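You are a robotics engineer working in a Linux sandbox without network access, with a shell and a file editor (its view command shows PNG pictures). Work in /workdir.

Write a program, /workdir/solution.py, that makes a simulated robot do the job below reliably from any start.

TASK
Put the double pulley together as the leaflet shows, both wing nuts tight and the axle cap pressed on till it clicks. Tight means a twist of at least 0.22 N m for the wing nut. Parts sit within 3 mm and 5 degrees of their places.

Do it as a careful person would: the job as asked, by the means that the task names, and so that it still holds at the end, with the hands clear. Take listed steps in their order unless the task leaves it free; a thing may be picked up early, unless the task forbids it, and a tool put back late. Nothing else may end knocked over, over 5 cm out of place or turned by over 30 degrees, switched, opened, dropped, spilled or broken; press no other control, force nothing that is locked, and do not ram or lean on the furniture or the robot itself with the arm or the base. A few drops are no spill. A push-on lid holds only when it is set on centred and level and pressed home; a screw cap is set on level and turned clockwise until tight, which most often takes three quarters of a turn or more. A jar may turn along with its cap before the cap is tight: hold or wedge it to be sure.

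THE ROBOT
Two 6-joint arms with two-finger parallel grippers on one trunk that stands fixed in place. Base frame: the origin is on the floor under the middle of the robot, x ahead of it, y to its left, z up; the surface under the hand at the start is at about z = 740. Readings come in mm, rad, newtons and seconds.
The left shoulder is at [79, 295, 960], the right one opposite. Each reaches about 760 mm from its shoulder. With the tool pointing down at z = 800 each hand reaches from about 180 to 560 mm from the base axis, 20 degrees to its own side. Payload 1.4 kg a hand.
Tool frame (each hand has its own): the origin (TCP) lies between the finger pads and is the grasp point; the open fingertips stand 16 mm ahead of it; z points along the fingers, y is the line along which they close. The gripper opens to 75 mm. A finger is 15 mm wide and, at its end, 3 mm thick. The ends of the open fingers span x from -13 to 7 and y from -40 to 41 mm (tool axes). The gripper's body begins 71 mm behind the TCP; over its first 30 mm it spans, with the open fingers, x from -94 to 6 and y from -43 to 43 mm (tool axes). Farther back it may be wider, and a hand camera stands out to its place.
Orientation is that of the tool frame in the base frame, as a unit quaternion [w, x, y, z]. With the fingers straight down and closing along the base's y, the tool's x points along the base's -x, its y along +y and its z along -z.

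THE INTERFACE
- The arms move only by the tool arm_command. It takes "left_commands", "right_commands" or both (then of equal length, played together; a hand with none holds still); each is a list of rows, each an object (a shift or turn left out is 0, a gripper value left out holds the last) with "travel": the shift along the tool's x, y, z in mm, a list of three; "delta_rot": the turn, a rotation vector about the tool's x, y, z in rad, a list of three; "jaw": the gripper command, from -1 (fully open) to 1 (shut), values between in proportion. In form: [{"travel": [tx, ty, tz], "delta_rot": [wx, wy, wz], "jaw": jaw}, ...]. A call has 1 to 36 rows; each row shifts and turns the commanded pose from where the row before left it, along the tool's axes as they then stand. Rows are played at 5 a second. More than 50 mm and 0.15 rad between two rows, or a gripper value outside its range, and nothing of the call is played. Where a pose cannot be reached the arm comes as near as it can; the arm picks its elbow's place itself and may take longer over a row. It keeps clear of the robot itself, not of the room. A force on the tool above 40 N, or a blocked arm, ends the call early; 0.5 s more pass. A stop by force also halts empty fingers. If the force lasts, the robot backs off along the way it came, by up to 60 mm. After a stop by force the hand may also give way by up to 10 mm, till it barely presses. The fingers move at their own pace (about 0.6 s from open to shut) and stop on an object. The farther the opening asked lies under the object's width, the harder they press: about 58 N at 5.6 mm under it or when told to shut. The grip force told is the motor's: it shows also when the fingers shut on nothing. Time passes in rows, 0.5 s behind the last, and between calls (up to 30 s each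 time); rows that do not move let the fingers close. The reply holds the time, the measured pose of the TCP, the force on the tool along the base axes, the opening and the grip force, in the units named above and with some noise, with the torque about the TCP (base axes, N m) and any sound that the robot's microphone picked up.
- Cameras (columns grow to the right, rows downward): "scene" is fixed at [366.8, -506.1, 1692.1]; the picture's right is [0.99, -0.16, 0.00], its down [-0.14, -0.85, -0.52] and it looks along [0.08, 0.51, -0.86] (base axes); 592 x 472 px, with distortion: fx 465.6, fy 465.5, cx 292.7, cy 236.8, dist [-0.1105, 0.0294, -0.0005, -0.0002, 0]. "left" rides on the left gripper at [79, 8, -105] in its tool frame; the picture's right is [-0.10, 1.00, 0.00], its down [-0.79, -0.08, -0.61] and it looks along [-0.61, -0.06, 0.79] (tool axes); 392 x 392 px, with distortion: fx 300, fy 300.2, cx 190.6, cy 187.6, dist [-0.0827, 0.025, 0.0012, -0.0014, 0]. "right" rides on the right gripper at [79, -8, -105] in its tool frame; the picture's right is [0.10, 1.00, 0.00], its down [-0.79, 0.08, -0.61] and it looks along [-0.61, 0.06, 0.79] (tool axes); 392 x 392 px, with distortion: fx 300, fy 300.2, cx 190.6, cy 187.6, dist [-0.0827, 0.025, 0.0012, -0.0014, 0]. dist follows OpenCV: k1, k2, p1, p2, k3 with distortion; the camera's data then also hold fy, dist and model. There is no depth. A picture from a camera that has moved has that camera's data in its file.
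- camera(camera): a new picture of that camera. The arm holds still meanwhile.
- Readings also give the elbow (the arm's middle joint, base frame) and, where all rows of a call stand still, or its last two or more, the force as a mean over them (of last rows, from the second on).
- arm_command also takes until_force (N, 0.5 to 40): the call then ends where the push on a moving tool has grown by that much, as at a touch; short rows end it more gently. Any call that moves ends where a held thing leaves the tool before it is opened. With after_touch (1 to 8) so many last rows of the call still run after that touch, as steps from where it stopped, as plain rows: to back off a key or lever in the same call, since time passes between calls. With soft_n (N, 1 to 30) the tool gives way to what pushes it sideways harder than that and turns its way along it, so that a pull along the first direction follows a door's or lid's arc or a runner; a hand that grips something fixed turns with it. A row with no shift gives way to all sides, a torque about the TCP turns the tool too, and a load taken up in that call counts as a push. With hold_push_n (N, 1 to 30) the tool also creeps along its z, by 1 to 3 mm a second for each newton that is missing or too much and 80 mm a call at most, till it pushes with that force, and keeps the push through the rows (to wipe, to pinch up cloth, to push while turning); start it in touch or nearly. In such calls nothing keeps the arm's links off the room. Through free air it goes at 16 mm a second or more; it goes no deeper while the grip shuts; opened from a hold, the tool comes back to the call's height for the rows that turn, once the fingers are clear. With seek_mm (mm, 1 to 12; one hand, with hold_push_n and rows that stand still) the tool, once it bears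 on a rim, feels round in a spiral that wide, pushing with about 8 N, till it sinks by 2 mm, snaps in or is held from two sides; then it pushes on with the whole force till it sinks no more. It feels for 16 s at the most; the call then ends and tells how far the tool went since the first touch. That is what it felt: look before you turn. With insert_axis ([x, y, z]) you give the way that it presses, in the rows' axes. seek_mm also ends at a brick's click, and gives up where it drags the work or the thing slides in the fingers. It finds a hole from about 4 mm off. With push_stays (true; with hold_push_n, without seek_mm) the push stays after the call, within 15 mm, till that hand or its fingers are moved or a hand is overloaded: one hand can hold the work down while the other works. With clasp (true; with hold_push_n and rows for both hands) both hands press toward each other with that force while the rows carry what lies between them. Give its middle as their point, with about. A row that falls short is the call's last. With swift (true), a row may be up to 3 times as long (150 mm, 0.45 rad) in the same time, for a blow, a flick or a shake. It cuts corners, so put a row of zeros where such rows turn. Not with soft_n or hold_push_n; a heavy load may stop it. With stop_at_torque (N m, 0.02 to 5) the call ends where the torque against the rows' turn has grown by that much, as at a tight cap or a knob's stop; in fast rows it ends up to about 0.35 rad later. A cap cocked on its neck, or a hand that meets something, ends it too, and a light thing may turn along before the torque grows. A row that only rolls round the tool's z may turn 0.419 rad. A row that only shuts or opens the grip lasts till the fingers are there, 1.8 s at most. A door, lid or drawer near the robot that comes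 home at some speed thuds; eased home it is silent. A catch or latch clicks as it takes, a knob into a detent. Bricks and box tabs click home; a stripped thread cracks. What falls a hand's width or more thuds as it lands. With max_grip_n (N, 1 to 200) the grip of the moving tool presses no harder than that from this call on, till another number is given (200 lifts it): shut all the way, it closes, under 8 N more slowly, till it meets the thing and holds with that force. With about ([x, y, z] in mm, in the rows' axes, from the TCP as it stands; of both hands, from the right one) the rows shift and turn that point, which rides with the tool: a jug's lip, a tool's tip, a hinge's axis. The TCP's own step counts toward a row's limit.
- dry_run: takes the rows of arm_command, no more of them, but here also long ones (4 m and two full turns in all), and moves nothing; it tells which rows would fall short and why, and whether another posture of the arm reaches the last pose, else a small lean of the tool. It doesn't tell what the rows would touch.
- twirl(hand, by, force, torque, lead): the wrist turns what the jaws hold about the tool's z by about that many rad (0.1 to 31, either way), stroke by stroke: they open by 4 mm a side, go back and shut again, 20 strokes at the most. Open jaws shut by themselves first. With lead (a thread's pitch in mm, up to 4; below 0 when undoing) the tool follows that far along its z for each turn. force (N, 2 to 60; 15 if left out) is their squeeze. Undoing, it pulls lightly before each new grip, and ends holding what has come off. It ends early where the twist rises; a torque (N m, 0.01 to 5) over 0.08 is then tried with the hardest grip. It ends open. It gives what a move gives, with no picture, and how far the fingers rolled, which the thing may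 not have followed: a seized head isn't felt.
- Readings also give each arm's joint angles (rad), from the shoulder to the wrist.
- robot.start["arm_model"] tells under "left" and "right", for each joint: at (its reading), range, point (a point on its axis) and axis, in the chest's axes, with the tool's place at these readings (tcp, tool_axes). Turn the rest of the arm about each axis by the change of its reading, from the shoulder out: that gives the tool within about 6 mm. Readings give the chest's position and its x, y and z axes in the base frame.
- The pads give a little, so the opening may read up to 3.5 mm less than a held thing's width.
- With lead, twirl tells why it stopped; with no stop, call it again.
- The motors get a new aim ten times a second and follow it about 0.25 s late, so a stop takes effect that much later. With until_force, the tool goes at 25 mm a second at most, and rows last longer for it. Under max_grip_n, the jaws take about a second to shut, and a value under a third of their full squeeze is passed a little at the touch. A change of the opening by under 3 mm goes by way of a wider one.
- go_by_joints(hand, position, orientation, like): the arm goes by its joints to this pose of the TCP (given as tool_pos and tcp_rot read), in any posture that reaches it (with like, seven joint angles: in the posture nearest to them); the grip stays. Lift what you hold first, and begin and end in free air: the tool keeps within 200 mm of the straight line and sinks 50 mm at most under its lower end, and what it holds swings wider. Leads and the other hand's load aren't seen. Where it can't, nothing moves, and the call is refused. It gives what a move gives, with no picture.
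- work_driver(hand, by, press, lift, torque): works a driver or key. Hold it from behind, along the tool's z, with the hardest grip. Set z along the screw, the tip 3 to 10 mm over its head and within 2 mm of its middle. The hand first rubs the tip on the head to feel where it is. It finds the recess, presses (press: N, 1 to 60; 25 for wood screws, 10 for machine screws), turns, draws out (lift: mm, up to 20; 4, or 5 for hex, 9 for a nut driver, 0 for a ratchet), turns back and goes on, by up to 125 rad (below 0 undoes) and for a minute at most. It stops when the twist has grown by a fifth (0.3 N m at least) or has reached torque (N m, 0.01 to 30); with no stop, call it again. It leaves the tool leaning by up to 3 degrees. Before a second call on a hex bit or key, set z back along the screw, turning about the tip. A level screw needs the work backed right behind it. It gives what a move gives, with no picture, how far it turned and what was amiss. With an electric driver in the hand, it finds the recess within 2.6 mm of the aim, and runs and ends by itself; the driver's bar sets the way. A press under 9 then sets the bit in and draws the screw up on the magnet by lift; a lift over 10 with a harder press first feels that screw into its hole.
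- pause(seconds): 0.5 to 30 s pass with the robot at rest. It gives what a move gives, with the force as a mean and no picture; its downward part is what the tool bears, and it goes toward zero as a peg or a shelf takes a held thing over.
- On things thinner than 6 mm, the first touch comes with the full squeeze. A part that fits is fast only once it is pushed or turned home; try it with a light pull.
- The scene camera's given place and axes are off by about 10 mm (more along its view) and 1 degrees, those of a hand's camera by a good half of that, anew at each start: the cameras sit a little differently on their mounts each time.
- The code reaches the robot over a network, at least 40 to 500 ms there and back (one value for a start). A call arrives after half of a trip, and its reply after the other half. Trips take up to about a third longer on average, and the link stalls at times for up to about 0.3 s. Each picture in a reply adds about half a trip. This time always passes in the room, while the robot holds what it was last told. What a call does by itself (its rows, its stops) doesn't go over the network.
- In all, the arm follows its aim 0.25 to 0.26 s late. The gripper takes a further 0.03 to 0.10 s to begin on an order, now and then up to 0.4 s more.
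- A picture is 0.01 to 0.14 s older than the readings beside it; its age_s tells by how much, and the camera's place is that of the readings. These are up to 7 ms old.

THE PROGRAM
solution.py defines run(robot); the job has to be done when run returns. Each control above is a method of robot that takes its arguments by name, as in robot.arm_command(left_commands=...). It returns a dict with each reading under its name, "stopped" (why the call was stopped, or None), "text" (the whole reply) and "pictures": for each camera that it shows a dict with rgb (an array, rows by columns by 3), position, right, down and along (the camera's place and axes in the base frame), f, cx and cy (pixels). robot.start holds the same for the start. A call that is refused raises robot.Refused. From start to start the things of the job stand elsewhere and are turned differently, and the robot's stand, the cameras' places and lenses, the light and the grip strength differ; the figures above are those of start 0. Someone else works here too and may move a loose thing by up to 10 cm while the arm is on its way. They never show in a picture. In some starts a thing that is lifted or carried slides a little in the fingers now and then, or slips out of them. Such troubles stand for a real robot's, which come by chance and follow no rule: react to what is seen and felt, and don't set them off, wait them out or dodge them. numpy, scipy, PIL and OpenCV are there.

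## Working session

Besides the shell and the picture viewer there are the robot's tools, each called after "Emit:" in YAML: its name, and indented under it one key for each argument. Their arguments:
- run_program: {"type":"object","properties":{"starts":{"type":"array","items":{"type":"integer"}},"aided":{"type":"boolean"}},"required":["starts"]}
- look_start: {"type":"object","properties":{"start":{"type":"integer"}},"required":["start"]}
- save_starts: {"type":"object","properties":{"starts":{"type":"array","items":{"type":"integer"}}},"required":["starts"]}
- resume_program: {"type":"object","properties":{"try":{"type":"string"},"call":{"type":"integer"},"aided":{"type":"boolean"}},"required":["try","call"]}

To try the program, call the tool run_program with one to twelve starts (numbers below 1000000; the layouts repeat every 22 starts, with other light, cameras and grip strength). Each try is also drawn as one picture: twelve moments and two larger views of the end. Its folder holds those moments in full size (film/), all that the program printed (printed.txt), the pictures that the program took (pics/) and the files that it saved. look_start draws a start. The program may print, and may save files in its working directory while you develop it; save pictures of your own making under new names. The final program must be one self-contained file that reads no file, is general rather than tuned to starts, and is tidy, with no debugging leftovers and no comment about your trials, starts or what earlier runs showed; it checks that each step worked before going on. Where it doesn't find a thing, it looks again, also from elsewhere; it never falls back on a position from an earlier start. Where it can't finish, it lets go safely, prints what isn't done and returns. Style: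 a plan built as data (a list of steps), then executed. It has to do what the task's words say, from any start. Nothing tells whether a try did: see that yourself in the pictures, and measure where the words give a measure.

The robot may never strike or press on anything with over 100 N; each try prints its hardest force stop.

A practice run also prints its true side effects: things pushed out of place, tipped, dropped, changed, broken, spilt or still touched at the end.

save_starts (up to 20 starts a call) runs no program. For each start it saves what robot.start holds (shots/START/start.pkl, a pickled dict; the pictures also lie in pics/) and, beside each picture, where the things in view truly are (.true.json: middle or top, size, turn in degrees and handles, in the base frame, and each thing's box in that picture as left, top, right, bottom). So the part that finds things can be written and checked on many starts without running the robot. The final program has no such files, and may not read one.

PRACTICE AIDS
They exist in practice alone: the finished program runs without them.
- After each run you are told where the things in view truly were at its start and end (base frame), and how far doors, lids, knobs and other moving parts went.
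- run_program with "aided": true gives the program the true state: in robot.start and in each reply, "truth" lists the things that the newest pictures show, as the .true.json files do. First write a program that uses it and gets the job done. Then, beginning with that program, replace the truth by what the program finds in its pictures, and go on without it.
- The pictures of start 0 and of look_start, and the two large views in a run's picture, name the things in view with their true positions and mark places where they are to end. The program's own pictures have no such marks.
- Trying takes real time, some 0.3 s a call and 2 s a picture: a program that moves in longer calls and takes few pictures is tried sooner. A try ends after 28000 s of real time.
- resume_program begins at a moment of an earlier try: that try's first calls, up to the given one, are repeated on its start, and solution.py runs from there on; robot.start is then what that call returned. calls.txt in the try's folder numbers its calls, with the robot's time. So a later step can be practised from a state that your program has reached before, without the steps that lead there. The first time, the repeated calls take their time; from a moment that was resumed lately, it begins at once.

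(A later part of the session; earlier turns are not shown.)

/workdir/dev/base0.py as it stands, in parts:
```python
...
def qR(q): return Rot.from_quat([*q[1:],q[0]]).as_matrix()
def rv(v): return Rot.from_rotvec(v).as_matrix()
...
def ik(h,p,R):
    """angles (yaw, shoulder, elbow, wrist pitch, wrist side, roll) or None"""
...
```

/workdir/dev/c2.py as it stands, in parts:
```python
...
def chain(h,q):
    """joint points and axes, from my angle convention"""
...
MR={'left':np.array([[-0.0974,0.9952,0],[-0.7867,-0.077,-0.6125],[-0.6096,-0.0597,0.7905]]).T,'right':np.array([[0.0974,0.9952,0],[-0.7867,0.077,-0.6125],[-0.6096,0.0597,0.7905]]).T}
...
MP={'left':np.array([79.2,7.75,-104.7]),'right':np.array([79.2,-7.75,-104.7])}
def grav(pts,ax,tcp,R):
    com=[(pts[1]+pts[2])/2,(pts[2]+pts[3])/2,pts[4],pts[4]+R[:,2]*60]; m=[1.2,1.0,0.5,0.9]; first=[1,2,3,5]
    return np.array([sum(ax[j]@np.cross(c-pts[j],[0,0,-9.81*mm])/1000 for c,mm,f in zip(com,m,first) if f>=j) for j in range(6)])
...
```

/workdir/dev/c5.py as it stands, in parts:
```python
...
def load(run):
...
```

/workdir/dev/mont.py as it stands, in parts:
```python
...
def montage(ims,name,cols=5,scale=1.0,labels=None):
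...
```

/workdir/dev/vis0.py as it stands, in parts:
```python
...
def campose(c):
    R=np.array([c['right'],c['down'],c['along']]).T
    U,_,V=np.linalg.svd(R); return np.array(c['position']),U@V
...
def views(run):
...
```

```bash
cd /workdir; cat dev/vis0.py; cat dev/c2.py; cat dev/c5.py; cat dev/c6.py; cat dev/e2.py
```

```text
import sys; sys.path.insert(0,'/workdir/dev')
from base0 import *
from mont import montage
from scipy import ndimage as ndi
from scipy.optimize import least_squares
K=np.array([[300,0,190.6],[0,300.2,187.6],[0,0,1]]); D=np.array([-0.0827,0.025,0.0012,-0.0014,0])
def campose(c):
    R=np.array([c['right'],c['down'],c['along']]).T
    U,_,V=np.linalg.svd(R); return np.array(c['position']),U@V
def proj(X,p,R):
    Y=(np.asarray(X,float)-p)@R
    z=np.maximum(Y[...,2],1e-3); x=np.clip(Y[...,0]/z,-2,2); y=np.clip(Y[...,1]/z,-2,2); r=x*x+y*y
    k=1+D[0]*r+D[1]*r*r
    return np.stack([300*(x*k+2*D[2]*x*y+D[3]*(r+2*x*x))+190.6,300.2*(y*k+D[2]*(r+2*y*y)+2*D[3]*x*y)+187.6],-1)
def rays(uv,R):
    uv=np.asarray(uv,float); n=cv2.undistortPoints(uv.reshape(-1,1,2),K,D).reshape(-1,2)
    return (np.c_[n,np.ones(len(n))]@R.T).reshape(uv.shape[:-1]+(3,))
def onplane(uv,p,R,z):
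    d=rays(uv,R); return p+d*((z-p[2])/d[...,2])[...,None]
def samp(im,uv):
    uv=np.asarray(uv,np.float32); s=uv.shape[:-1]
    u=uv.reshape(-1,uv.shape[-2],2) if uv.ndim>2 else uv.reshape(1,-1,2)
    return cv2.remap(im,u[...,0],u[...,1],cv2.INTER_CUBIC,borderMode=cv2.BORDER_REPLICATE).reshape(s+im.shape[2:])
def views(run):
    L=pickle.load(open(f'/workdir/runs/{run}/log.pkl','rb')); out=[]; last=L[0][2]; prev=last
    for n,k,r in L:
        if n=='camera':
            h=k['camera']
            if h!='scene':
                c=r['pictures'][h]; p,R=campose(c)
                out.append(dict(h=h,rgb=c['rgb'],p=p,R=R,q=np.array(last[h+'_joint angles']),w=last[h+'_width'],tp=np.array(last[h+'_tool_pos']),tR=qR(last[h+'_tcp_rot']),truth=r.get('truth'),reply=last))
        elif 'left_tool_pos' in r: last=r
    return L[0][2],out
def bore_refine(v,X,r0=4.3):
    g=v['rgb'].astype(np.float32).max(2)
    a=np.linspace(0,2*np.pi,32,endpoint=False); u=np.c_[np.cos(a),np.sin(a),0*a]
    rr=np.arange(1.5,6.6,0.1); X=np.array(X,float)
    for it in range(4):
        S=samp(g,proj(X+u[:,None]*rr[None,:,None],v['p'],v['R']))
        lo=S[:,:8].mean(); hi=S[:,38:48].mean(1)
        th=(lo+hi)/2; idx=np.argmax(S>th[:,None],1); idx=np.clip(idx,1,None)
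        i=np.arange(32); r=rr[idx-1]+0.1*np.clip((th-S[i,idx-1])/(S[i,idx]-S[i,idx-1]+1e-6),0,1)
        A=np.c_[u[:,:2],np.ones(32)]; s=np.linalg.lstsq(A,r,rcond=None)[0]; X[:2]+=s[:2]
    return X,s[2],np.std(r-A@s),lo,hi.min()
def bores(v,z=756):
    xs=np.arange(200,760,1.); ys=np.arange(-560,560,1.)
    G=np.stack([*np.meshgrid(xs,ys),np.full((len(ys),len(xs)),z)],-1)
    uv=proj(G,v['p'],v['R']); d=(G-v['p'])
    ok=(uv.min(-1)>2)&(uv.max(-1)<389)&(d@v['R'][:,2]>50)&(np.linalg.norm(d,axis=-1)<380)&(-d[...,2]/np.linalg.norm(d,axis=-1)>0.5)
    g=np.log(samp(v['rgb'].astype(np.float32).max(2),uv).clip(0)+8)
    gi=cv2.GaussianBlur(g,(0,0),1.2); go=cv2.GaussianBlur(g,(0,0),0.7)
    ring=np.min([np.roll(go,(int(round(6*np.sin(a))),int(round(6*np.cos(a)))),(0,1)) for a in np.arange(12)*np.pi/6],0)
    sc=(ring-gi)*ndi.binary_erosion(ok,iterations=7)
    pk=np.argwhere((sc==ndi.maximum_filter(sc,9))&(sc>0.45))
    out=[]
    for i,j in pk:
        X,r,e,lo,hi=bore_refine(v,G[i,j])
        out.append((X,r,e,sc[i,j]))
    return out
from vis0 import *
np.set_printoptions(precision=2,suppress=True,linewidth=220)
AX=np.array([[0,0,1],[0,1,0],[0,1,0],[0,1,0],[1,0,0],[0,0,-1.]])
def chain(h,q):
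    """joint points and axes, from my angle convention"""
    pts=[BASE[h]]; R=rv([0,0,q[0]]); ax=[np.array([0,0,1.])]; y=R[:,1]
    p=BASE[h]+R@[20,0,0]; pts.append(p); ax.append(y)
    p=p+R@rv([0,q[1],0])@[0,0,264]; pts.append(p); ax.append(y)
    p=p+R@rv([0,q[1]+q[2],0])@[-60,0,245]; pts.append(p); ax.append(y)
    R=R@rv([0,q[1]+q[2]+q[3]-np.pi,0]); p=p+R@[0,0,-74]; pts.append(p); ax.append(R[:,0])
    R=R@rv([q[4],0,0])@DOWN; pts.append(p); ax.append(R[:,2]); R=R@rv([0,0,q[5]])
    return np.array(pts),np.array(ax),p+R@[44,0,166.3],R
MR={'left':np.array([[-0.0974,0.9952,0],[-0.7867,-0.077,-0.6125],[-0.6096,-0.0597,0.7905]]).T,'right':np.array([[0.0974,0.9952,0],[-0.7867,0.077,-0.6125],[-0.6096,0.0597,0.7905]]).T}
for h in MR: U,_,W=np.linalg.svd(MR[h]); MR[h]=U@W
MP={'left':np.array([79.2,7.75,-104.7]),'right':np.array([79.2,-7.75,-104.7])}
def grav(pts,ax,tcp,R):
    com=[(pts[1]+pts[2])/2,(pts[2]+pts[3])/2,pts[4],pts[4]+R[:,2]*60]; m=[1.2,1.0,0.5,0.9]; first=[1,2,3,5]
    return np.array([sum(ax[j]@np.cross(c-pts[j],[0,0,-9.81*mm])/1000 for c,mm,f in zip(com,m,first) if f>=j) for j in range(6)])
def prep(v):
    h=v['h']; tR=v['R']@MR[h].T; tp=v['p']-tR@MP[h]
    v['myq']=ik(h,tp,tR); v['pts'],v['ax'],tcp,R=chain(h,v['myq']); v['g']=grav(v['pts'],v['ax'],tcp,R)
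    assert np.linalg.norm(tcp-tp)<0.01 and np.abs(R-tR).max()<1e-4
def truecam(v,x,mode):
    dq=np.radians(x[:6]); 
    if 'g' in mode: dq=dq+np.radians(x[12:18])*v['g']
    if 's' in mode: dq=dq+np.radians(x[18:24])*np.sign(v['g'])*(np.abs(v['g'])>1e-6)
    if 'e' in mode: dq=dq+np.radians(x[30:36])*np.sin(v['myq'])+np.radians(x[36:42])*np.cos(v['myq'])
    if 'd' in mode: dq=dq+np.radians(x[42:48])*v['dir']
    p=v['p']+v['R']@x[6:9]; R=v['R']@rv(np.radians(x[9:12]))
    Rs=Rot.from_rotvec(v['ax']*dq[:,None]).as_matrix()
    for j in range(5,-1,-1):
        p=v['pts'][j]+Rs[j]@(p-v['pts'][j]); R=Rs[j]@R
    if 'b' in mode:
        Rb=rv(np.radians(x[27:30])); p=BASE[v['h']]+Rb@(p-BASE[v['h']])+x[24:27]; R=Rb@R
    return p,R
SIG=np.r_[[3]*6,[6]*3,[1]*3,[1]*6,[1]*6,[5]*3,[1]*3,[1]*12,[0.5]*6]
if __name__=='__main__':
  for run in sys.argv[2:]:
    M,obs,V,am=pickle.load(open(f'tmp/obs_{run}.pkl','rb'))
    for v in V: prep(v)
    for a,b in zip(V,V[1:]): b['dir']=np.sign(b['myq']-a['myq'])
    V[0]['dir']=np.zeros(6)
    for mode in sys.argv[1].split(','):
      for h in('right','left'):
        O=[o for o in obs if V[o[0]]['h']==h]; ids=sorted({o[0] for o in O}); uv=np.array([o[2] for o in O]); vi=np.array([o[0] for o in O]); ki=np.array([o[1] for o in O])
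        def res(x):
            P=M+x[48:].reshape(-1,3); r=np.zeros((len(O),2))
            for n in ids:
                s=vi==n; r[s]=proj(P[ki[s]],*truecam(V[n],x,mode))-uv[s]
            return np.r_[r.ravel(),x[:48]/SIG*0.5,x[48:]/0.7*0.5]
        s=least_squares(res,np.zeros(48+M.size),loss='soft_l1',f_scale=1.5,max_nfev=25)
        e=np.linalg.norm(s.fun[:2*len(O)].reshape(-1,2),axis=1); x=s.x
        print(run,h,mode,'px med %.2f p90 %.2f'%(np.median(e),np.percentile(e,90)),'dq',x[:6],'mount',x[6:12],*(['g',x[12:18]] if 'g' in mode else []),*(['s',x[18:24]] if 's' in mode else []),*(['b',x[24:30]] if 'b' in mode else []),*(['e',x[30:42]] if 'e' in mode else []),*(['d',x[42:48]] if 'd' in mode else []))
from c2 import *
from c1 import marks
np.set_printoptions(precision=2,suppress=True,linewidth=250)
def rot(ax,a):
    c,s=np.cos(a),np.sin(a); R=np.zeros(a.shape+(3,3)); i,j,k=ax,(ax+1)%3,(ax+2)%3
    R[...,i,i]=1; R[...,j,j]=c; R[...,k,k]=c; R[...,k,j]=s; R[...,j,k]=-s; return R
G=dict(dq=(6,3),mp=(3,6),mr=(3,1),g=(6,0.5),bt=(3,10),br=(2,1),d=(6,0.3),ln=(6,3),f=(3,3),tw=(4,1),sc=(12,1))
def unpack(x):
    o={};i=0
    for k,(n,s) in G.items(): o[k]=x[i:i+n]*s; i+=n
    return o
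NP=sum(n for n,s in G.values())
def cams(h,Q,g,d,o):
    q=Q+np.radians(o['dq']+o['g']*g+o['d']*d+o['sc'][:6]*np.sin(Q)+o['sc'][6:]*np.cos(Q)); L=o['ln']; tw=np.radians(o['tw'])
    Rb=rv(np.radians([*o['br'],0]))
    R=Rb@rot(2,q[:,0]); p=BASE[h]+o['bt']+R@[20+L[0],L[4],0]
    R=R@rv([tw[0],0,0])@rot(1,q[:,1]); p=p+R@[0,0,264+L[1]]
    R=R@rv([tw[1],0,tw[2]])@rot(1,q[:,2]); p=p+R@[-60,0,245+L[2]]
    R=R@rot(1,q[:,3]-np.pi); p=p+R@[L[5],0,-74-L[3]]
    R=R@rot(0,q[:,4])@rv([0,tw[3],0])@DOWN@rot(2,q[:,5]); tcp=p+R@[44,0,166.3]
    return tcp+R@(MP[h]+o['mp']),R@rv(np.radians(o['mr']))@MR[h],tcp,R
def load(run):
    M,obs,V,am=pickle.load(open(f'tmp/obs_{run}.pkl','rb'))
    for v in V: prep(v)
    for a,b in zip(V,V[1:]): b['dir']=np.sign(b['myq']-a['myq'])
    V[0]['dir']=np.zeros(6)
    truth=pickle.load(open(f'tmp/cal_{run}.pkl','rb'))[0]
    free=np.full(M.shape,0.35)
    for t in truth:
        for k in range(len(M)):
            if t['name']=='wing nut' and np.hypot(*(M[k,:2]-t['centre'][:2]))<3: free[k,2]=3
            if t['name'] in('eye plate','cheek plate') and np.hypot(*(M[k,:2]-t['centre'][:2]))<60:
                free[k,:2]=0.6
                if t['name']=='eye plate': M[k,:2]+=2.5*np.array([np.cos(np.radians(t['yaw'])),np.sin(np.radians(t['yaw']))])
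    return M,free,obs,V
def fit(run,h,use,data):
    M,free,obs,V=data
    O=[o for o in obs if V[o[0]]['h']==h]; uv=np.array([o[2] for o in O]); ki=np.array([o[1] for o in O])
    Q,g,d=[np.array([V[o[0]][k] for o in O]) for k in('myq','g','dir')]
    mask=np.concatenate([[k in use]*n for k,(n,s) in G.items()])
    def err(x):
        o=unpack(x[:NP]*mask); P=M+x[NP:].reshape(-1,3)*free
        p,R,_,_=cams(h,Q,g,d,o); Y=np.einsum('ni,nij->nj',P[ki]-p,R)
        u=proj(Y,np.zeros(3),np.eye(3)); return (u-190)*(1+o['f'][0]/300)+190+o['f'][1:]-uv
    x=np.zeros(NP+M.size); w=np.ones(len(O))*0.3
    for it in range(12):
        f=lambda x: np.r_[(err(x)*w[:,None]).ravel()/0.4,x]
        r=f(x); J=np.array([(f(x+e*1e-4)-r)/1e-4 for e in np.eye(len(x))]).T
        x=x-np.linalg.solve(J.T@J,J.T@r); e=np.linalg.norm(err(x),axis=1); s=max(0.8,6-it); w=1/np.sqrt(1+(e/s)**2)
    o=unpack(x[:NP]*mask)
    _,_,t1,R1=cams(h,Q,g,d,o); _,_,t0,R0=cams(h,Q,g,d,unpack(np.zeros(NP)))
    print(run,h[0],'med %.2f p90 %.2f cost %.0f'%(np.median(e),np.percentile(e,90),np.sum(np.log1p((e/0.8)**2))*4+x@x),*[f'{k}{o[k]}' for k in use],'tcp err',(t1-t0).mean(0),(t1-t0).std(0))
    return o,err(x),O,M+x[NP:].reshape(-1,3)*free
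if __name__=='__main__':
  for run in('005_start1','005_start16','005_start8'):
    data=load(run)
    for h in('right','left'):
        for extra in sys.argv[1].split(','):
            fit(run,h,['dq','mp','mr','d']+[e for e in extra.split('+') if e],data)
from c5 import *
for run in('005_start1','005_start16','005_start8'):
    data=load(run); s,V2=views(run); V=data[3]; out={}
    for h in('right','left'):
        o,e,O,P=fit(run,h,['dq','mp','mr','d','g','bt'],data); out[h]=o
        print(np.c_[P,P-data[0]][[k for k in range(len(P)) if sum(x[1]==k for x in O)>2]][:,2:].T)
        for v,w in zip(V,V2):
            if v['h']==h:
                p,R,t,tR=cams(h,v['myq'][None],v['g'][None],v['dir'][None],o); w['p0'],w['R0']=w['p'],w['R']; w['p'],w['R']=p[0],R[0]
    pickle.dump((s['truth'],out,V2),open(f'tmp/cal_{run}.pkl','wb'))
def path_ok(b,h,p,R):
    p0,R0=b.cmd[h]; w=lg(R0.T@R)
    return all(margin(h,p0+(p-p0)*t,R0@rv(w*t))>0.02 for t in np.linspace(0.1,1,12)) and np.linalg.norm(w)<3
def run(robot):
    b=B(robot); rng=np.random.default_rng(1)
    T={t['name']:t for t in robot.start['truth']}
    try:
        b.move('left',[250,450,950],DOWN); b.move('right',[250,-450,950],DOWN)
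        for h,sg in (('right',-1),('left',1)):
            for j in (1,0.6,0,-1):
                b.move(h,*b.cmd[h],jaw=j); b.call('camera',camera=h)
            n=0
            while n<45:
                p=np.array([rng.uniform(280,560),sg*rng.uniform(-60,400),rng.uniform(830,920)])
                rad=np.degrees(np.arctan2(p[1]-sg*300,p[0]-60))
                R=ori(rad+rng.uniform(-110,110),rng.choice([0,0,0,-10,15,30]))
                if margin(h,p,R)<0.05 or not path_ok(b,h,p,R): continue
                c=p+R@[79,0,-105]; d=R@[-0.5,0,0.86]; g=c+d*(740-c[2])/d[2]
                if not(330<g[0]<650 and -400<g[1]<450): continue
                b.move(h,p,R,step=35); b.call('arm_command',**{h+'_commands':[{}]}); b.call('camera',camera=h); n+=1
            p=np.array([250.,sg*450,950])
            for k in range(50):
                if path_ok(b,h,p,DOWN): break
                q=np.array([rng.uniform(280,400),sg*rng.uniform(100,400),880])
                if path_ok(b,h,q,DOWN): b.move(h,q,DOWN)
            b.move(h,p,DOWN)
        b.call('camera',camera='scene')
    finally:
        save()
```

View /workdir/start0/pics/000_scene.png

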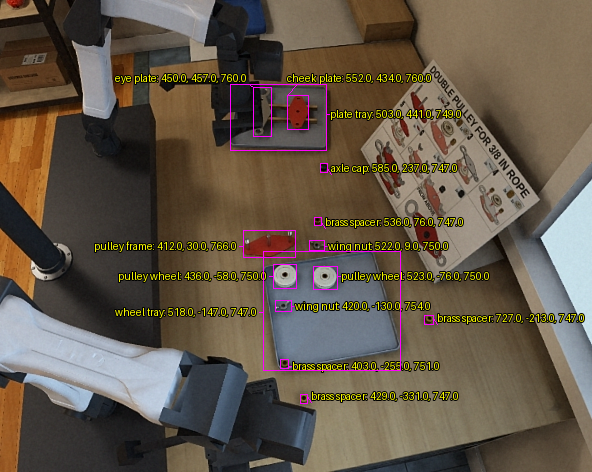

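View /workdir/tmp/leaf.png

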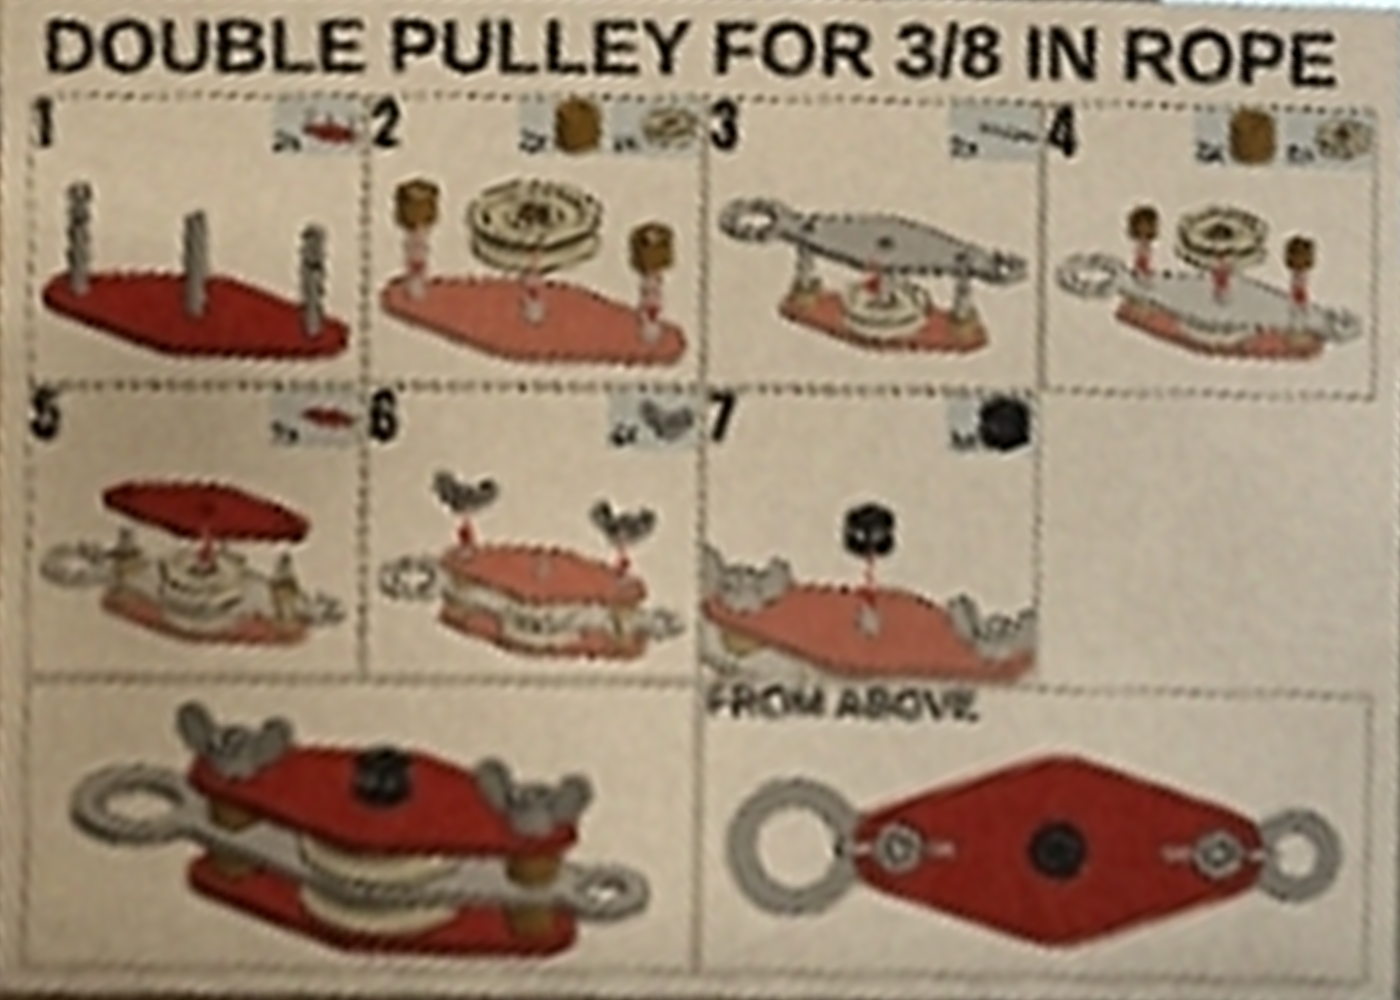

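View /workdir/tmp/a.png

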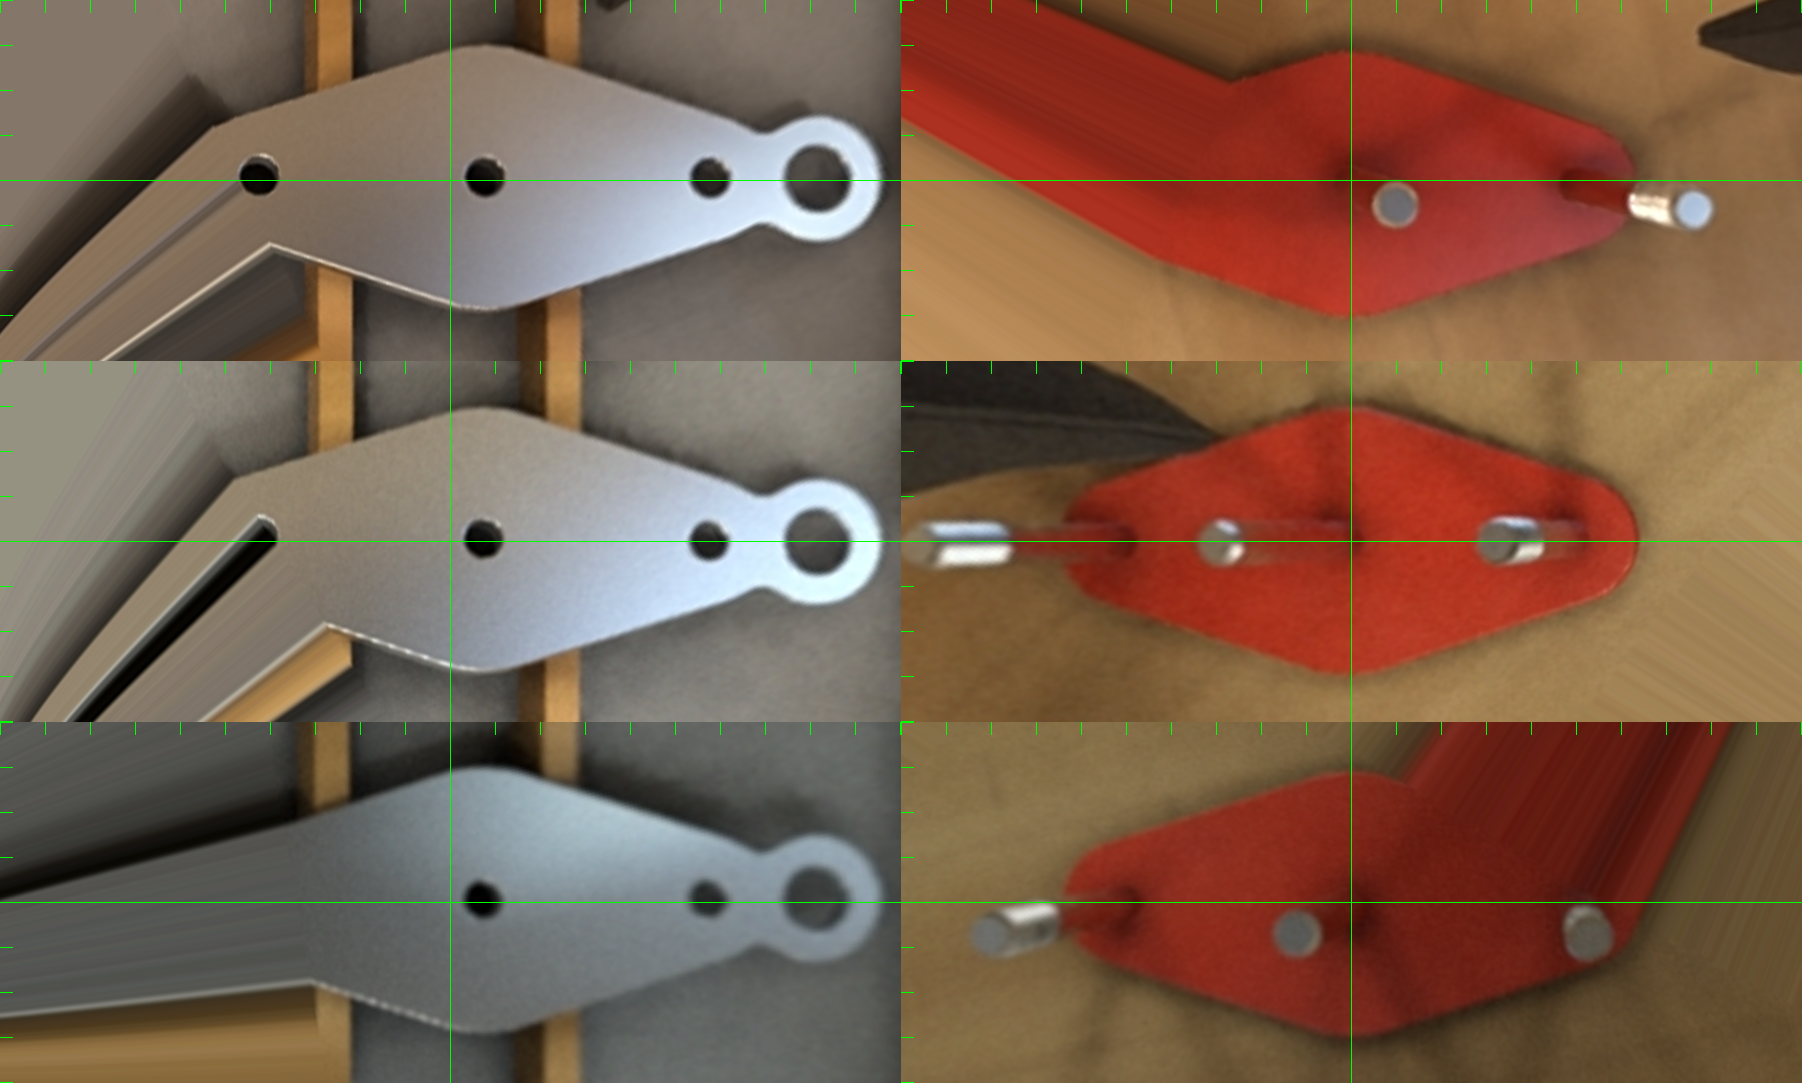

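```bash
cd /workdir; cat dev/mont.py; cat dev/c1.py; ls runs/004_start0 runs/004_start0/pics; python3 -c "
import json
print(json.dumps(json.load(open('shots/0/'+[f for f in __import__('os').listdir('shots/0') if 'true' in f][0])))[:2500]) if any('true' in f for f in __import__('os').listdir('shots/0')) else print(__import__('os').listdir('shots/0'),__import__('os').listdir('shots/0/pics'))"
```

```text
import numpy as np, cv2
from PIL import Image
def montage(ims,name,cols=5,scale=1.0,labels=None):
    out=[]
    for i,im in enumerate(ims):
        im=np.ascontiguousarray(im)
        if im.ndim==2: im=np.dstack([im]*3)
        im=np.clip(im,0,255).astype(np.uint8)
        if scale!=1: im=cv2.resize(im,None,fx=scale,fy=scale,interpolation=cv2.INTER_CUBIC if scale>1 else cv2.INTER_AREA)
        else: im=im.copy()
        if labels is not None: cv2.putText(im,str(labels[i]),(3,14),0,0.45,(0,255,255),1)
        out.append(im)
    h=max(o.shape[0] for o in out); w=max(o.shape[1] for o in out)
    rows=-(-len(out)//cols); M=np.zeros((rows*h,cols*w,3),np.uint8)
    for i,o in enumerate(out): M[i//cols*h:i//cols*h+o.shape[0],i%cols*w:i%cols*w+o.shape[1]]=o
    Image.fromarray(M).save(name)
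from vis0 import *
def marks(truth):
    M=[]
    for t in truth:
        c=np.array(t['centre']); top=t['foot_top_z'][1]
        if t['name'] in('brass spacer','pulley wheel'): M.append([*c[:2],top])
        if t['name']=='wing nut': M.append([*c[:2],t['foot_top_z'][0]+12])
        if t['name']=='cheek plate':
            u=np.array([np.cos(np.radians(t['yaw'])),np.sin(np.radians(t['yaw']))])
            for s in(-50,0,50): M.append([*(c[:2]+s*u),top])
        if t['name']=='eye plate':
            u=np.array([np.cos(np.radians(t['yaw'])),np.sin(np.radians(t['yaw']))])
            for s in(-50,0,50): M.append([*(c[:2]+(s+5.5)*u),top])
    return np.array(M)
if __name__=='__main__':
  for run in sys.argv[1:]:
    s,V=views(run); M=marks(s['truth']); obs=[]
    for n,v in enumerate(V):
        for X,r,e,sc in bores(v):
            d=np.linalg.norm(M[:,:2]-X[:2],axis=1); k=d.argmin()
            if d[k]<24 and e<0.3: obs.append((n,k,proj(X,v['p'],v['R']),r,e,X-M[k]))
    pickle.dump((M,obs,[{k:v[k] for k in v if k not in('rgb',)} for v in V],s['arm_model']),open(f'tmp/obs_{run}.pkl','wb'))
    for h in('right','left'):
        E=np.array([o[5] for o in obs if V[o[0]]['h']==h]); print(run,h,len(E),E.mean(0),E.std(0),np.abs(E).max(0))
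    for k in range(len(M)): print(M[k],np.round(np.median([o[3] for o in obs if o[1]==k] or [0]),2),len([o for o in obs if o[1]==k]))
runs/004_start0:
calls.txt
film
film.png
log.pkl
pics
printed.txt
solution.py

runs/004_start0/pics:
000_left.json
000_left.png
000_right.json
000_right.png
000_scene.json
000_scene.png
047_left.json
047_left.png
050_left.json
050_left.png
052_left.json
052_left.png
054_left.json
054_left.png
057_left.json
057_left.png
059_left.json
059_left.png
061_left.json
061_left.png
063_left.json
063_left.png
066_left.json
066_left.png
071_left.json
071_left.png
075_right.json
075_right.png
077_right.json
077_right.png
079_right.json
079_right.png
['start.pkl', 'pics'] ['000_scene.png', '000_left.json', '000_left.png', '000_scene.json', '000_scene.true.json', '000_right.true.json', '000_right.png', '000_left.true.json', '000_right.json']
```

```bash
cd /workdir; cat shots/0/pics/000_scene.true.json | python3 -c "
import json,sys
d=json.load(sys.stdin)
for t in (d if isinstance(d,list) else d.get('things',d)): print(t)
"; python3 - <<'E'
import sys; sys.path.insert(0,'dev')
from vis0 import *
s,V=views('004_start0')
montage([v['rgb'] for v in V][:12],'tmp/a.png',cols=4,scale=1.2,labels=[f"{v['h']} {v['tp']} w{v['w']}" for v in V])
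E
```

```text
{'name': 'pulley frame', 'centre': [412.0, 30.0, 766.0], 'size': [128.0, 59.0, 52.0], 'yaw': -177.0, 'tilt': 0, 'foot_top_z': [740.0, 792.0], 'box': [243, 230, 295, 257]}
{'name': 'pulley wheel', 'centre': [523.0, -76.0, 750.0], 'size': [52.0, 52.0, 13.0], 'yaw': 42.0, 'tilt': 0, 'foot_top_z': [744.0, 757.0], 'box': [313, 266, 337, 289]}
{'name': 'cheek plate', 'centre': [552.0, 434.0, 760.0], 'size': [128.0, 59.0, 4.0], 'yaw': -102.0, 'tilt': 0, 'foot_top_z': [758.0, 762.0], 'box': [287, 95, 308, 129]}
{'name': 'eye plate', 'centre': [450.0, 457.0, 760.0], 'size': [191.0, 59.0, 4.0], 'yaw': -102.0, 'tilt': 0, 'foot_top_z': [758.0, 762.0], 'box': [253, 87, 271, 136]}
{'name': 'brass spacer', 'centre': [403.0, -255.0, 751.0], 'size': [16.0, 16.0, 14.0], 'yaw': 84.0, 'tilt': 0, 'foot_top_z': [744.0, 758.0], 'box': [280, 359, 288, 368]}
{'name': 'brass spacer', 'centre': [536.0, 76.0, 747.0], 'size': [16.0, 16.0, 14.0], 'yaw': -2.0, 'tilt': 0, 'foot_top_z': [740.0, 754.0], 'box': [314, 217, 321, 225]}
{'name': 'pulley wheel', 'centre': [436.0, -58.0, 750.0], 'size': [52.0, 52.0, 13.0], 'yaw': -102.0, 'tilt': 0, 'foot_top_z': [744.0, 757.0], 'box': [273, 264, 296, 288]}
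{'name': 'brass spacer', 'centre': [727.0, -213.0, 747.0], 'size': [16.0, 16.0, 14.0], 'yaw': 64.0, 'tilt': 0, 'foot_top_z': [740.0, 754.0], 'box': [424, 315, 433, 324]}
{'name': 'brass spacer', 'centre': [429.0, -331.0, 747.0], 'size': [16.0, 16.0, 14.0], 'yaw': -45.0, 'tilt': 0, 'foot_top_z': [740.0, 754.0], 'box': [300, 394, 307, 403]}
{'name': 'wing nut', 'centre': [522.0, 9.0, 750.0], 'size': [38.0, 16.0, 20.0], 'yaw': -27.0, 'tilt': 0, 'foot_top_z': [740.0, 760.0], 'box': [309, 240, 324, 250]}
{'name': 'wing nut', 'centre': [420.0, -130.0, 754.0], 'size': [38.0, 16.0, 20.0], 'yaw': -161.0, 'tilt': 0, 'foot_top_z': [744.0, 764.0], 'box': [275, 300, 291, 311]}
{'name': 'axle cap', 'centre': [585.0, 237.0, 747.0], 'size': [18.0, 18.0, 15.0], 'yaw': -179.0, 'tilt': 0, 'foot_top_z': [740.0, 755.0], 'box': [320, 163, 327, 172]}
{'name': 'plate tray', 'centre': [503.0, 441.0, 749.0], 'size': [240.0, 260.0, 18.0], 'yaw': -102.0, 'tilt': 0, 'foot_top_z': [740.0, 758.0], 'box': [230, 84, 326, 150]}
{'name': 'wheel tray', 'centre': [518.0, -147.0, 747.0], 'size': [240.0, 260.0, 14.0], 'yaw': -90.0, 'tilt': 0, 'foot_top_z': [740.0, 754.0], 'box': [263, 251, 400, 370]}
```

View /workdir/tmp/a.png

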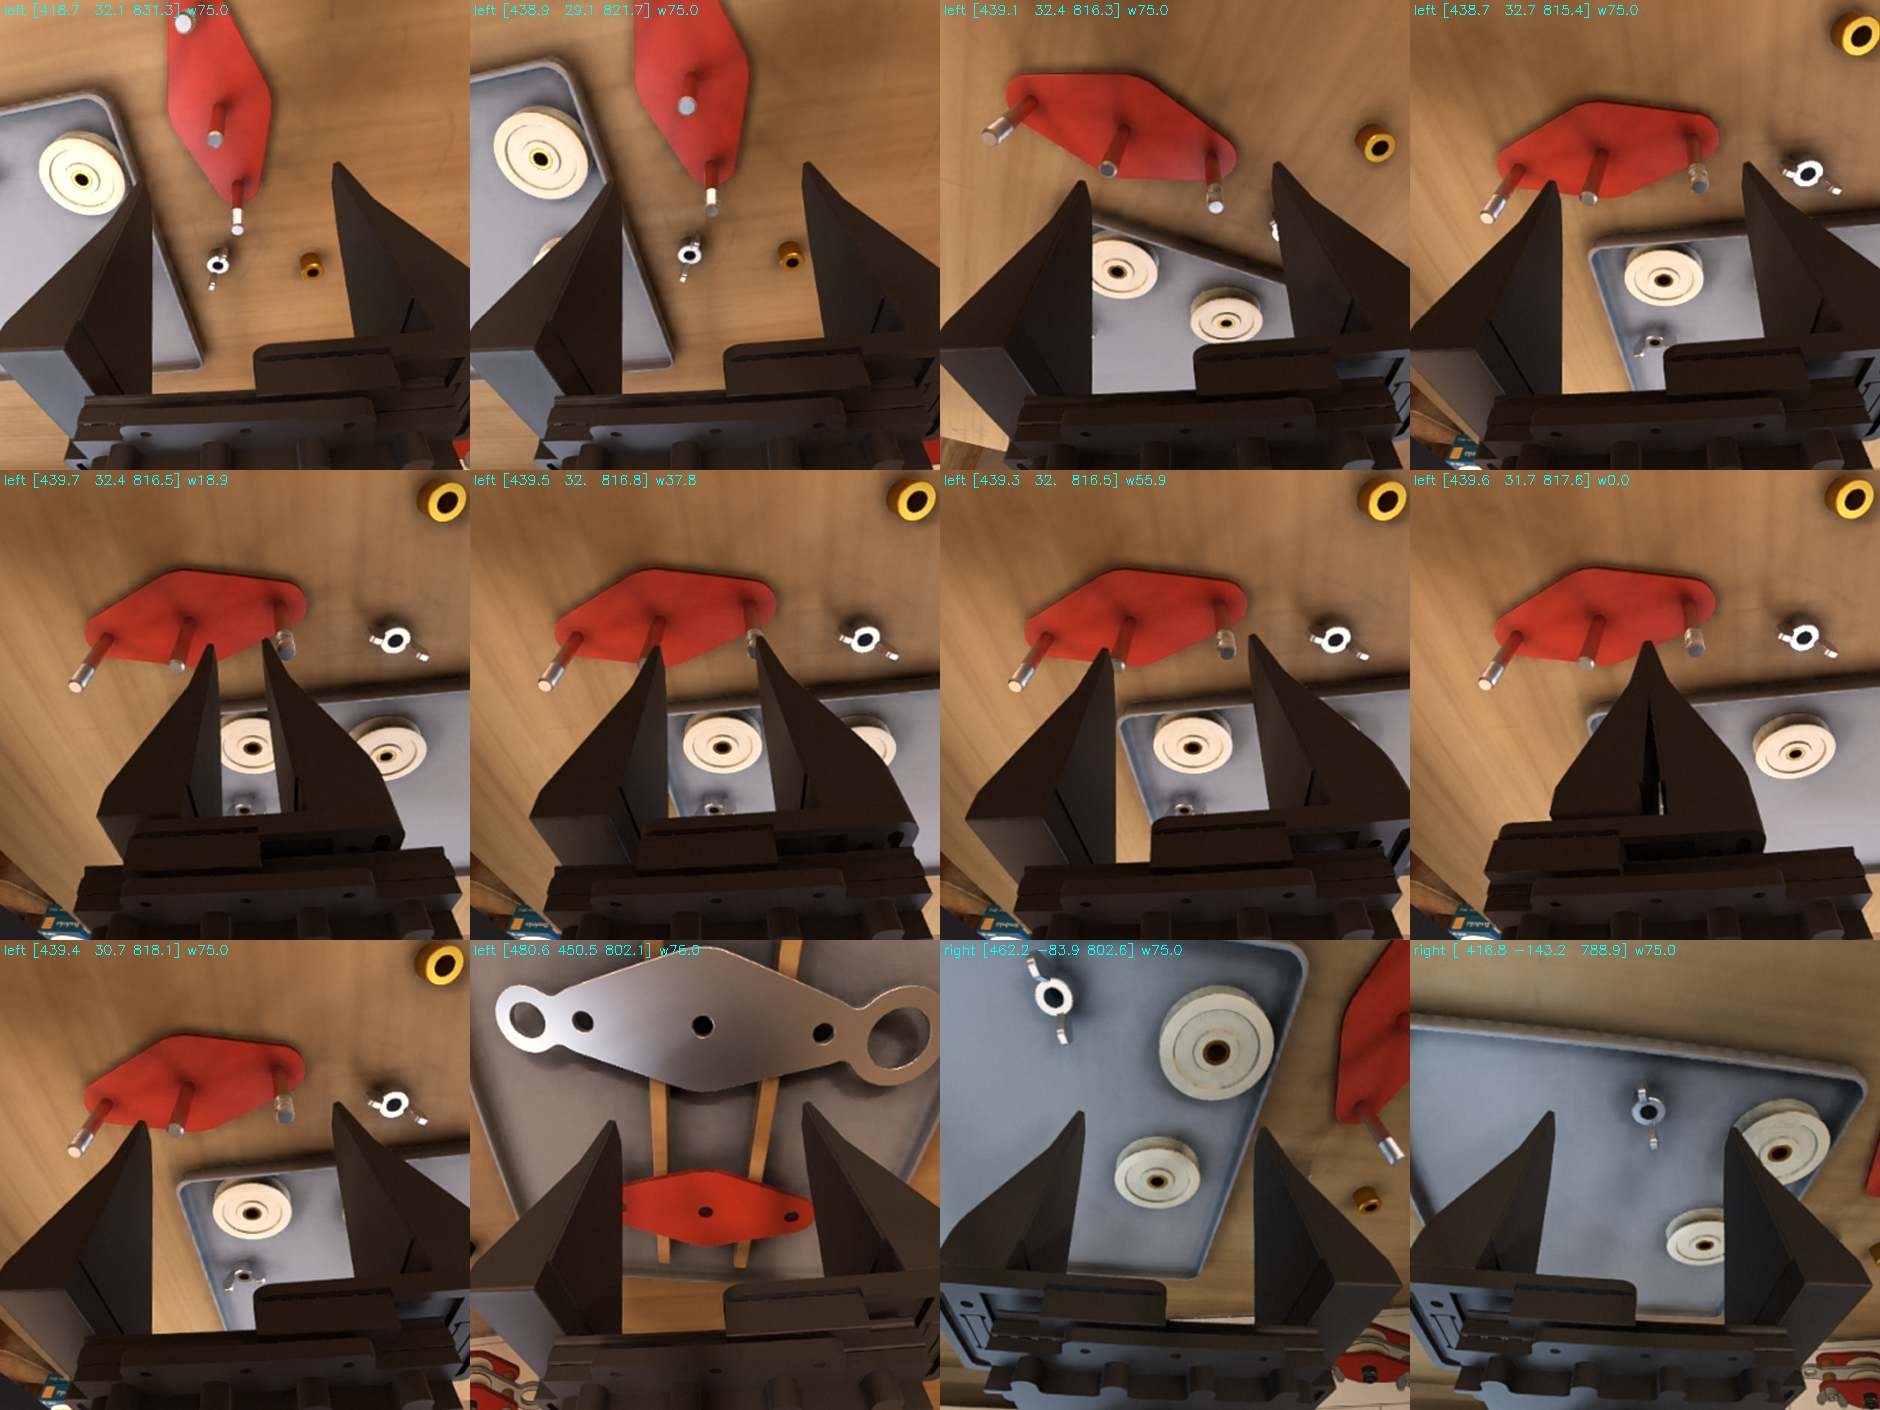

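```bash
cd /workdir; cat > dev/f1.py <<'E'
from c2 import *
for run in('005_start1','005_start16','005_start8'):
    L=pickle.load(open(f'runs/{run}/log.pkl','rb')); s=L[0][2]
    cmd={h:(np.array(s[h+'_tool_pos']),qR(s[h+'_tcp_rot'])) for h in('left','right')}
    rec={'left':[],'right':[]}; dirs={h:np.zeros(6) for h in cmd}; bad={h:False for h in cmd}
    for n,k,r in L[1:]:
        if n=='arm_command':
            for h in cmd:
                rows=k.get(h+'_commands')
                if not rows: continue
                p,R=cmd[h]; q0=ik(h,p,R); qs=[q0]
                for row in rows:
                    p=p+R@np.array(row.get('travel',[0,0,0])); R=R@rv(row.get('delta_rot',[0,0,0])); qs.append(ik(h,p,R))
                cmd[h]=(p,R)
                if 'out of reach' in r['text'] or r['stopped']: print(run,h,r['text'][:200])
                if any(q is None for q in qs): continue
                d=qs[-1]-qs[-2]
                if np.abs(d).max()>1e-9: dirs[h]=d
            last=r
        if n=='camera' and k['camera']!='scene':
            h=k['camera']; p,R=campose(r['pictures'][h]); tR=R@MR[h].T; tp=p-tR@MP[h]
            q=ik(h,tp,tR); qc=ik(h,*cmd[h]); pts,ax,tcp,R=chain(h,q)
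            rec[h].append((q-qc,dirs[h],grav(pts,ax,tcp,R),q,tp-cmd[h][0]))
    for h in rec:
        E,Dd,Gv,Q,P=[np.array(x)[4:] for x in zip(*rec[h])]
        print(run,h,'pos err',P.mean(0),P.std(0))
        for j in range(6):
            ok=np.abs(Dd[:,j])>0.008
            A=np.c_[np.ones(ok.sum()),np.sign(Dd[ok,j]),Gv[ok,j],np.sign(Dd[ok,j])*np.abs(Gv[ok,j]),Dd[ok,j]]; y=np.degrees(E[ok,j])
            c=np.linalg.lstsq(A,y,rcond=1e-4)[0]; print('  j',j+1,ok.sum(),c,'res %.3f'%np.std(y-A@c),'pos',np.round(np.percentile(y[A[:,1]>0],[10,50,90]),2),'neg',np.round(np.percentile(y[A[:,1]<0],[10,50,90]),2))
E
python3 dev/f1.py
```

```text
005_start1 left pos err [-0.98 -0.53  0.07] [1.92 1.51 1.98]
  j 1 39 [ 0.01 -0.07  0.    0.   -0.63] res 0.217 pos [-0.32 -0.1   0.12] neg [-0.2   0.07  0.37]
  j 2 41 [ 0.4  -0.33 -0.08 -0.    1.64] res 0.395 pos [-1.31 -0.56 -0.08] neg [-0.28  0.19  0.55]
  j 3 41 [-1.25  1.33  0.36 -0.32 -0.99] res 0.751 pos [-0.36  0.23  0.57] neg [-0.15  0.52  1.85]
  j 4 40 [-0.03 -0.39 -0.53  0.29 -1.2 ] res 0.422 pos [-1.   -0.34 -0.01] neg [-0.3   0.11  0.56]
  j 5 29 [-0.3  -0.3  -0.52 -0.53 -0.33] res 0.160 pos [-0.81 -0.62 -0.41] neg [-0.15 -0.01  0.22]
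  j 6 43 [ 0.07 -0.22  0.    0.   -0.21] res 0.209 pos [-0.38 -0.2   0.13] neg [-0.01  0.33  0.58]
005_start1 right pos err [ 1.01 -1.11  0.78] [2.64 2.23 2.53]
  j 1 39 [-0.09 -0.17  0.    0.    0.29] res 0.188 pos [-0.41 -0.27 -0.09] neg [-0.09  0.02  0.28]
  j 2 40 [ 0.17  0.43 -0.   -0.1  -1.75] res 0.326 pos [-0.99 -0.33  0.02] neg [0.18 0.61 0.85]
  j 3 42 [ 1.46 -0.41 -0.38  0.03 -2.67] res 0.721 pos [-1.04 -0.69 -0.02] neg [-0.7   0.13  1.23]
  j 4 39 [ 0.19 -0.47  0.24  0.48 -0.43] res 0.497 pos [-1.04 -0.24  0.4 ] neg [0.36 0.58 1.03]
  j 5 24 [-0.26 -0.22  0.41 -0.22  0.47] res 0.126 pos [-0.7  -0.54 -0.27] neg [-0.1  -0.05  0.05]
  j 6 43 [-0.12 -0.09  0.   -0.   -0.52] res 0.199 pos [-0.48 -0.3  -0.11] neg [-0.15 -0.    0.16]
005_start16 left pos err [-0.73  0.71  0.51] [1.26 1.39 2.1 ]
  j 1 39 [ 0.21 -0.03  0.    0.   -1.2 ] res 0.187 pos [-0.15  0.16  0.34] neg [0.12 0.25 0.47]
  j 2 41 [-0.33  0.63  0.01 -0.12 -2.29] res 0.283 pos [-1.43 -0.88 -0.37] neg [-0.21  0.02  0.27]
  j 3 41 [-0.38  0.74  0.19 -0.2  -3.18] res 0.519 pos [-0.07  0.14  0.33] neg [0.23 0.95 1.78]
  j 4 40 [-0.17 -0.37 -0.19  0.38 -3.5 ] res 0.406 pos [-1.23 -0.75 -0.18] neg [-0.04  0.24  0.44]
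  j 5 29 [-0.25 -0.28  0.38  1.01 -1.19] res 0.172 pos [-0.73 -0.53 -0.33] neg [-0.08  0.02  0.25]
  j 6 43 [ 0.07 -0.15 -0.    0.   -1.21] res 0.192 pos [-0.43 -0.18  0.  ] neg [0.11 0.38 0.53]
005_start16 right pos err [-0.48 -0.91  1.02] [1.11 1.2  2.14]
  j 1 39 [ 0.02 -0.25  0.    0.    3.63] res 0.135 pos [-0.26 -0.04  0.21] neg [-0.04  0.1   0.2 ]
  j 2 40 [ 0.24  0.23 -0.04 -0.06 -2.06] res 0.252 pos [-0.85 -0.62 -0.26] neg [-0.02  0.27  0.4 ]
  j 3 42 [-1.14 -0.35  0.29  0.05 -1.7 ] res 0.454 pos [-0.32 -0.19  0.26] neg [0.01 0.37 0.86]
  j 4 39 [ 0.04 -0.34 -0.2   0.01  0.05] res 0.312 pos [-0.58 -0.23  0.13] neg [0.14 0.35 0.6 ]
  j 5 24 [-0.28 -0.34  0.12 -0.71  3.15] res 0.171 pos [-0.71 -0.55 -0.41] neg [-0.16 -0.05  0.28]
  j 6 43 [-0.06 -0.16  0.   -0.   -0.07] res 0.193 pos [-0.43 -0.24  0.  ] neg [-0.1   0.09  0.33]
005_start8 left pos err [ 0.15  0.66 -0.26] [1.65 1.37 2.46]
  j 1 39 [ 0.23 -0.05  0.    0.   -1.53] res 0.217 pos [-0.17  0.16  0.31] neg [0.13 0.34 0.56]
  j 2 41 [ 0.06  0.11 -0.01 -0.05 -2.54] res 0.413 pos [-1.21 -0.68 -0.08] neg [0.06 0.3  0.65]
  j 3 41 [ 0.5  -0.65 -0.05  0.11 -3.57] res 0.776 pos [-0.57 -0.2   0.47] neg [-0.15  0.62  2.11]
  j 4 40 [-0.23 -0.27  0.77  1.13 -4.76] res 0.520 pos [-1.57 -0.65 -0.06] neg [-0.1   0.06  0.53]
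  j 5 29 [-0.25 -0.33 -0.15  0.   -0.51] res 0.137 pos [-0.79 -0.53 -0.43] neg [-0.06  0.1   0.21]
  j 6 43 [ 0.15 -0.13  0.   -0.   -0.77] res 0.220 pos [-0.3  -0.09  0.22] neg [0.11 0.37 0.58]
005_start8 right pos err [0.16 0.   2.03] [1.78 1.3  2.54]
  j 1 39 [ 0.1  -0.22  0.    0.    2.  ] res 0.171 pos [-0.26 -0.04  0.22] neg [0.04 0.23 0.41]
  j 2 40 [-0.77 -0.44  0.07  0.02 -0.54] res 0.424 pos [-1.   -0.48  0.25] neg [-0.34  0.08  0.3 ]
  j 3 42 [-0.68  1.72  0.12 -0.43  3.64] res 0.705 pos [-0.68 -0.24  0.45] neg [-1.29 -0.04  0.88]
  j 4 39 [ 0.1  -0.26  0.27 -0.41  5.89] res 0.429 pos [-0.42  0.16  0.68] neg [-0.22  0.25  0.49]
  j 5 24 [-0.31 -0.33  0.02 -0.34  2.17] res 0.132 pos [-0.63 -0.62 -0.37] neg [-0.15 -0.07  0.14]
  j 6 43 [ 0.09 -0.07 -0.   -0.   -1.42] res 0.191 pos [-0.36 -0.11  0.16] neg [0.11 0.27 0.46]
```

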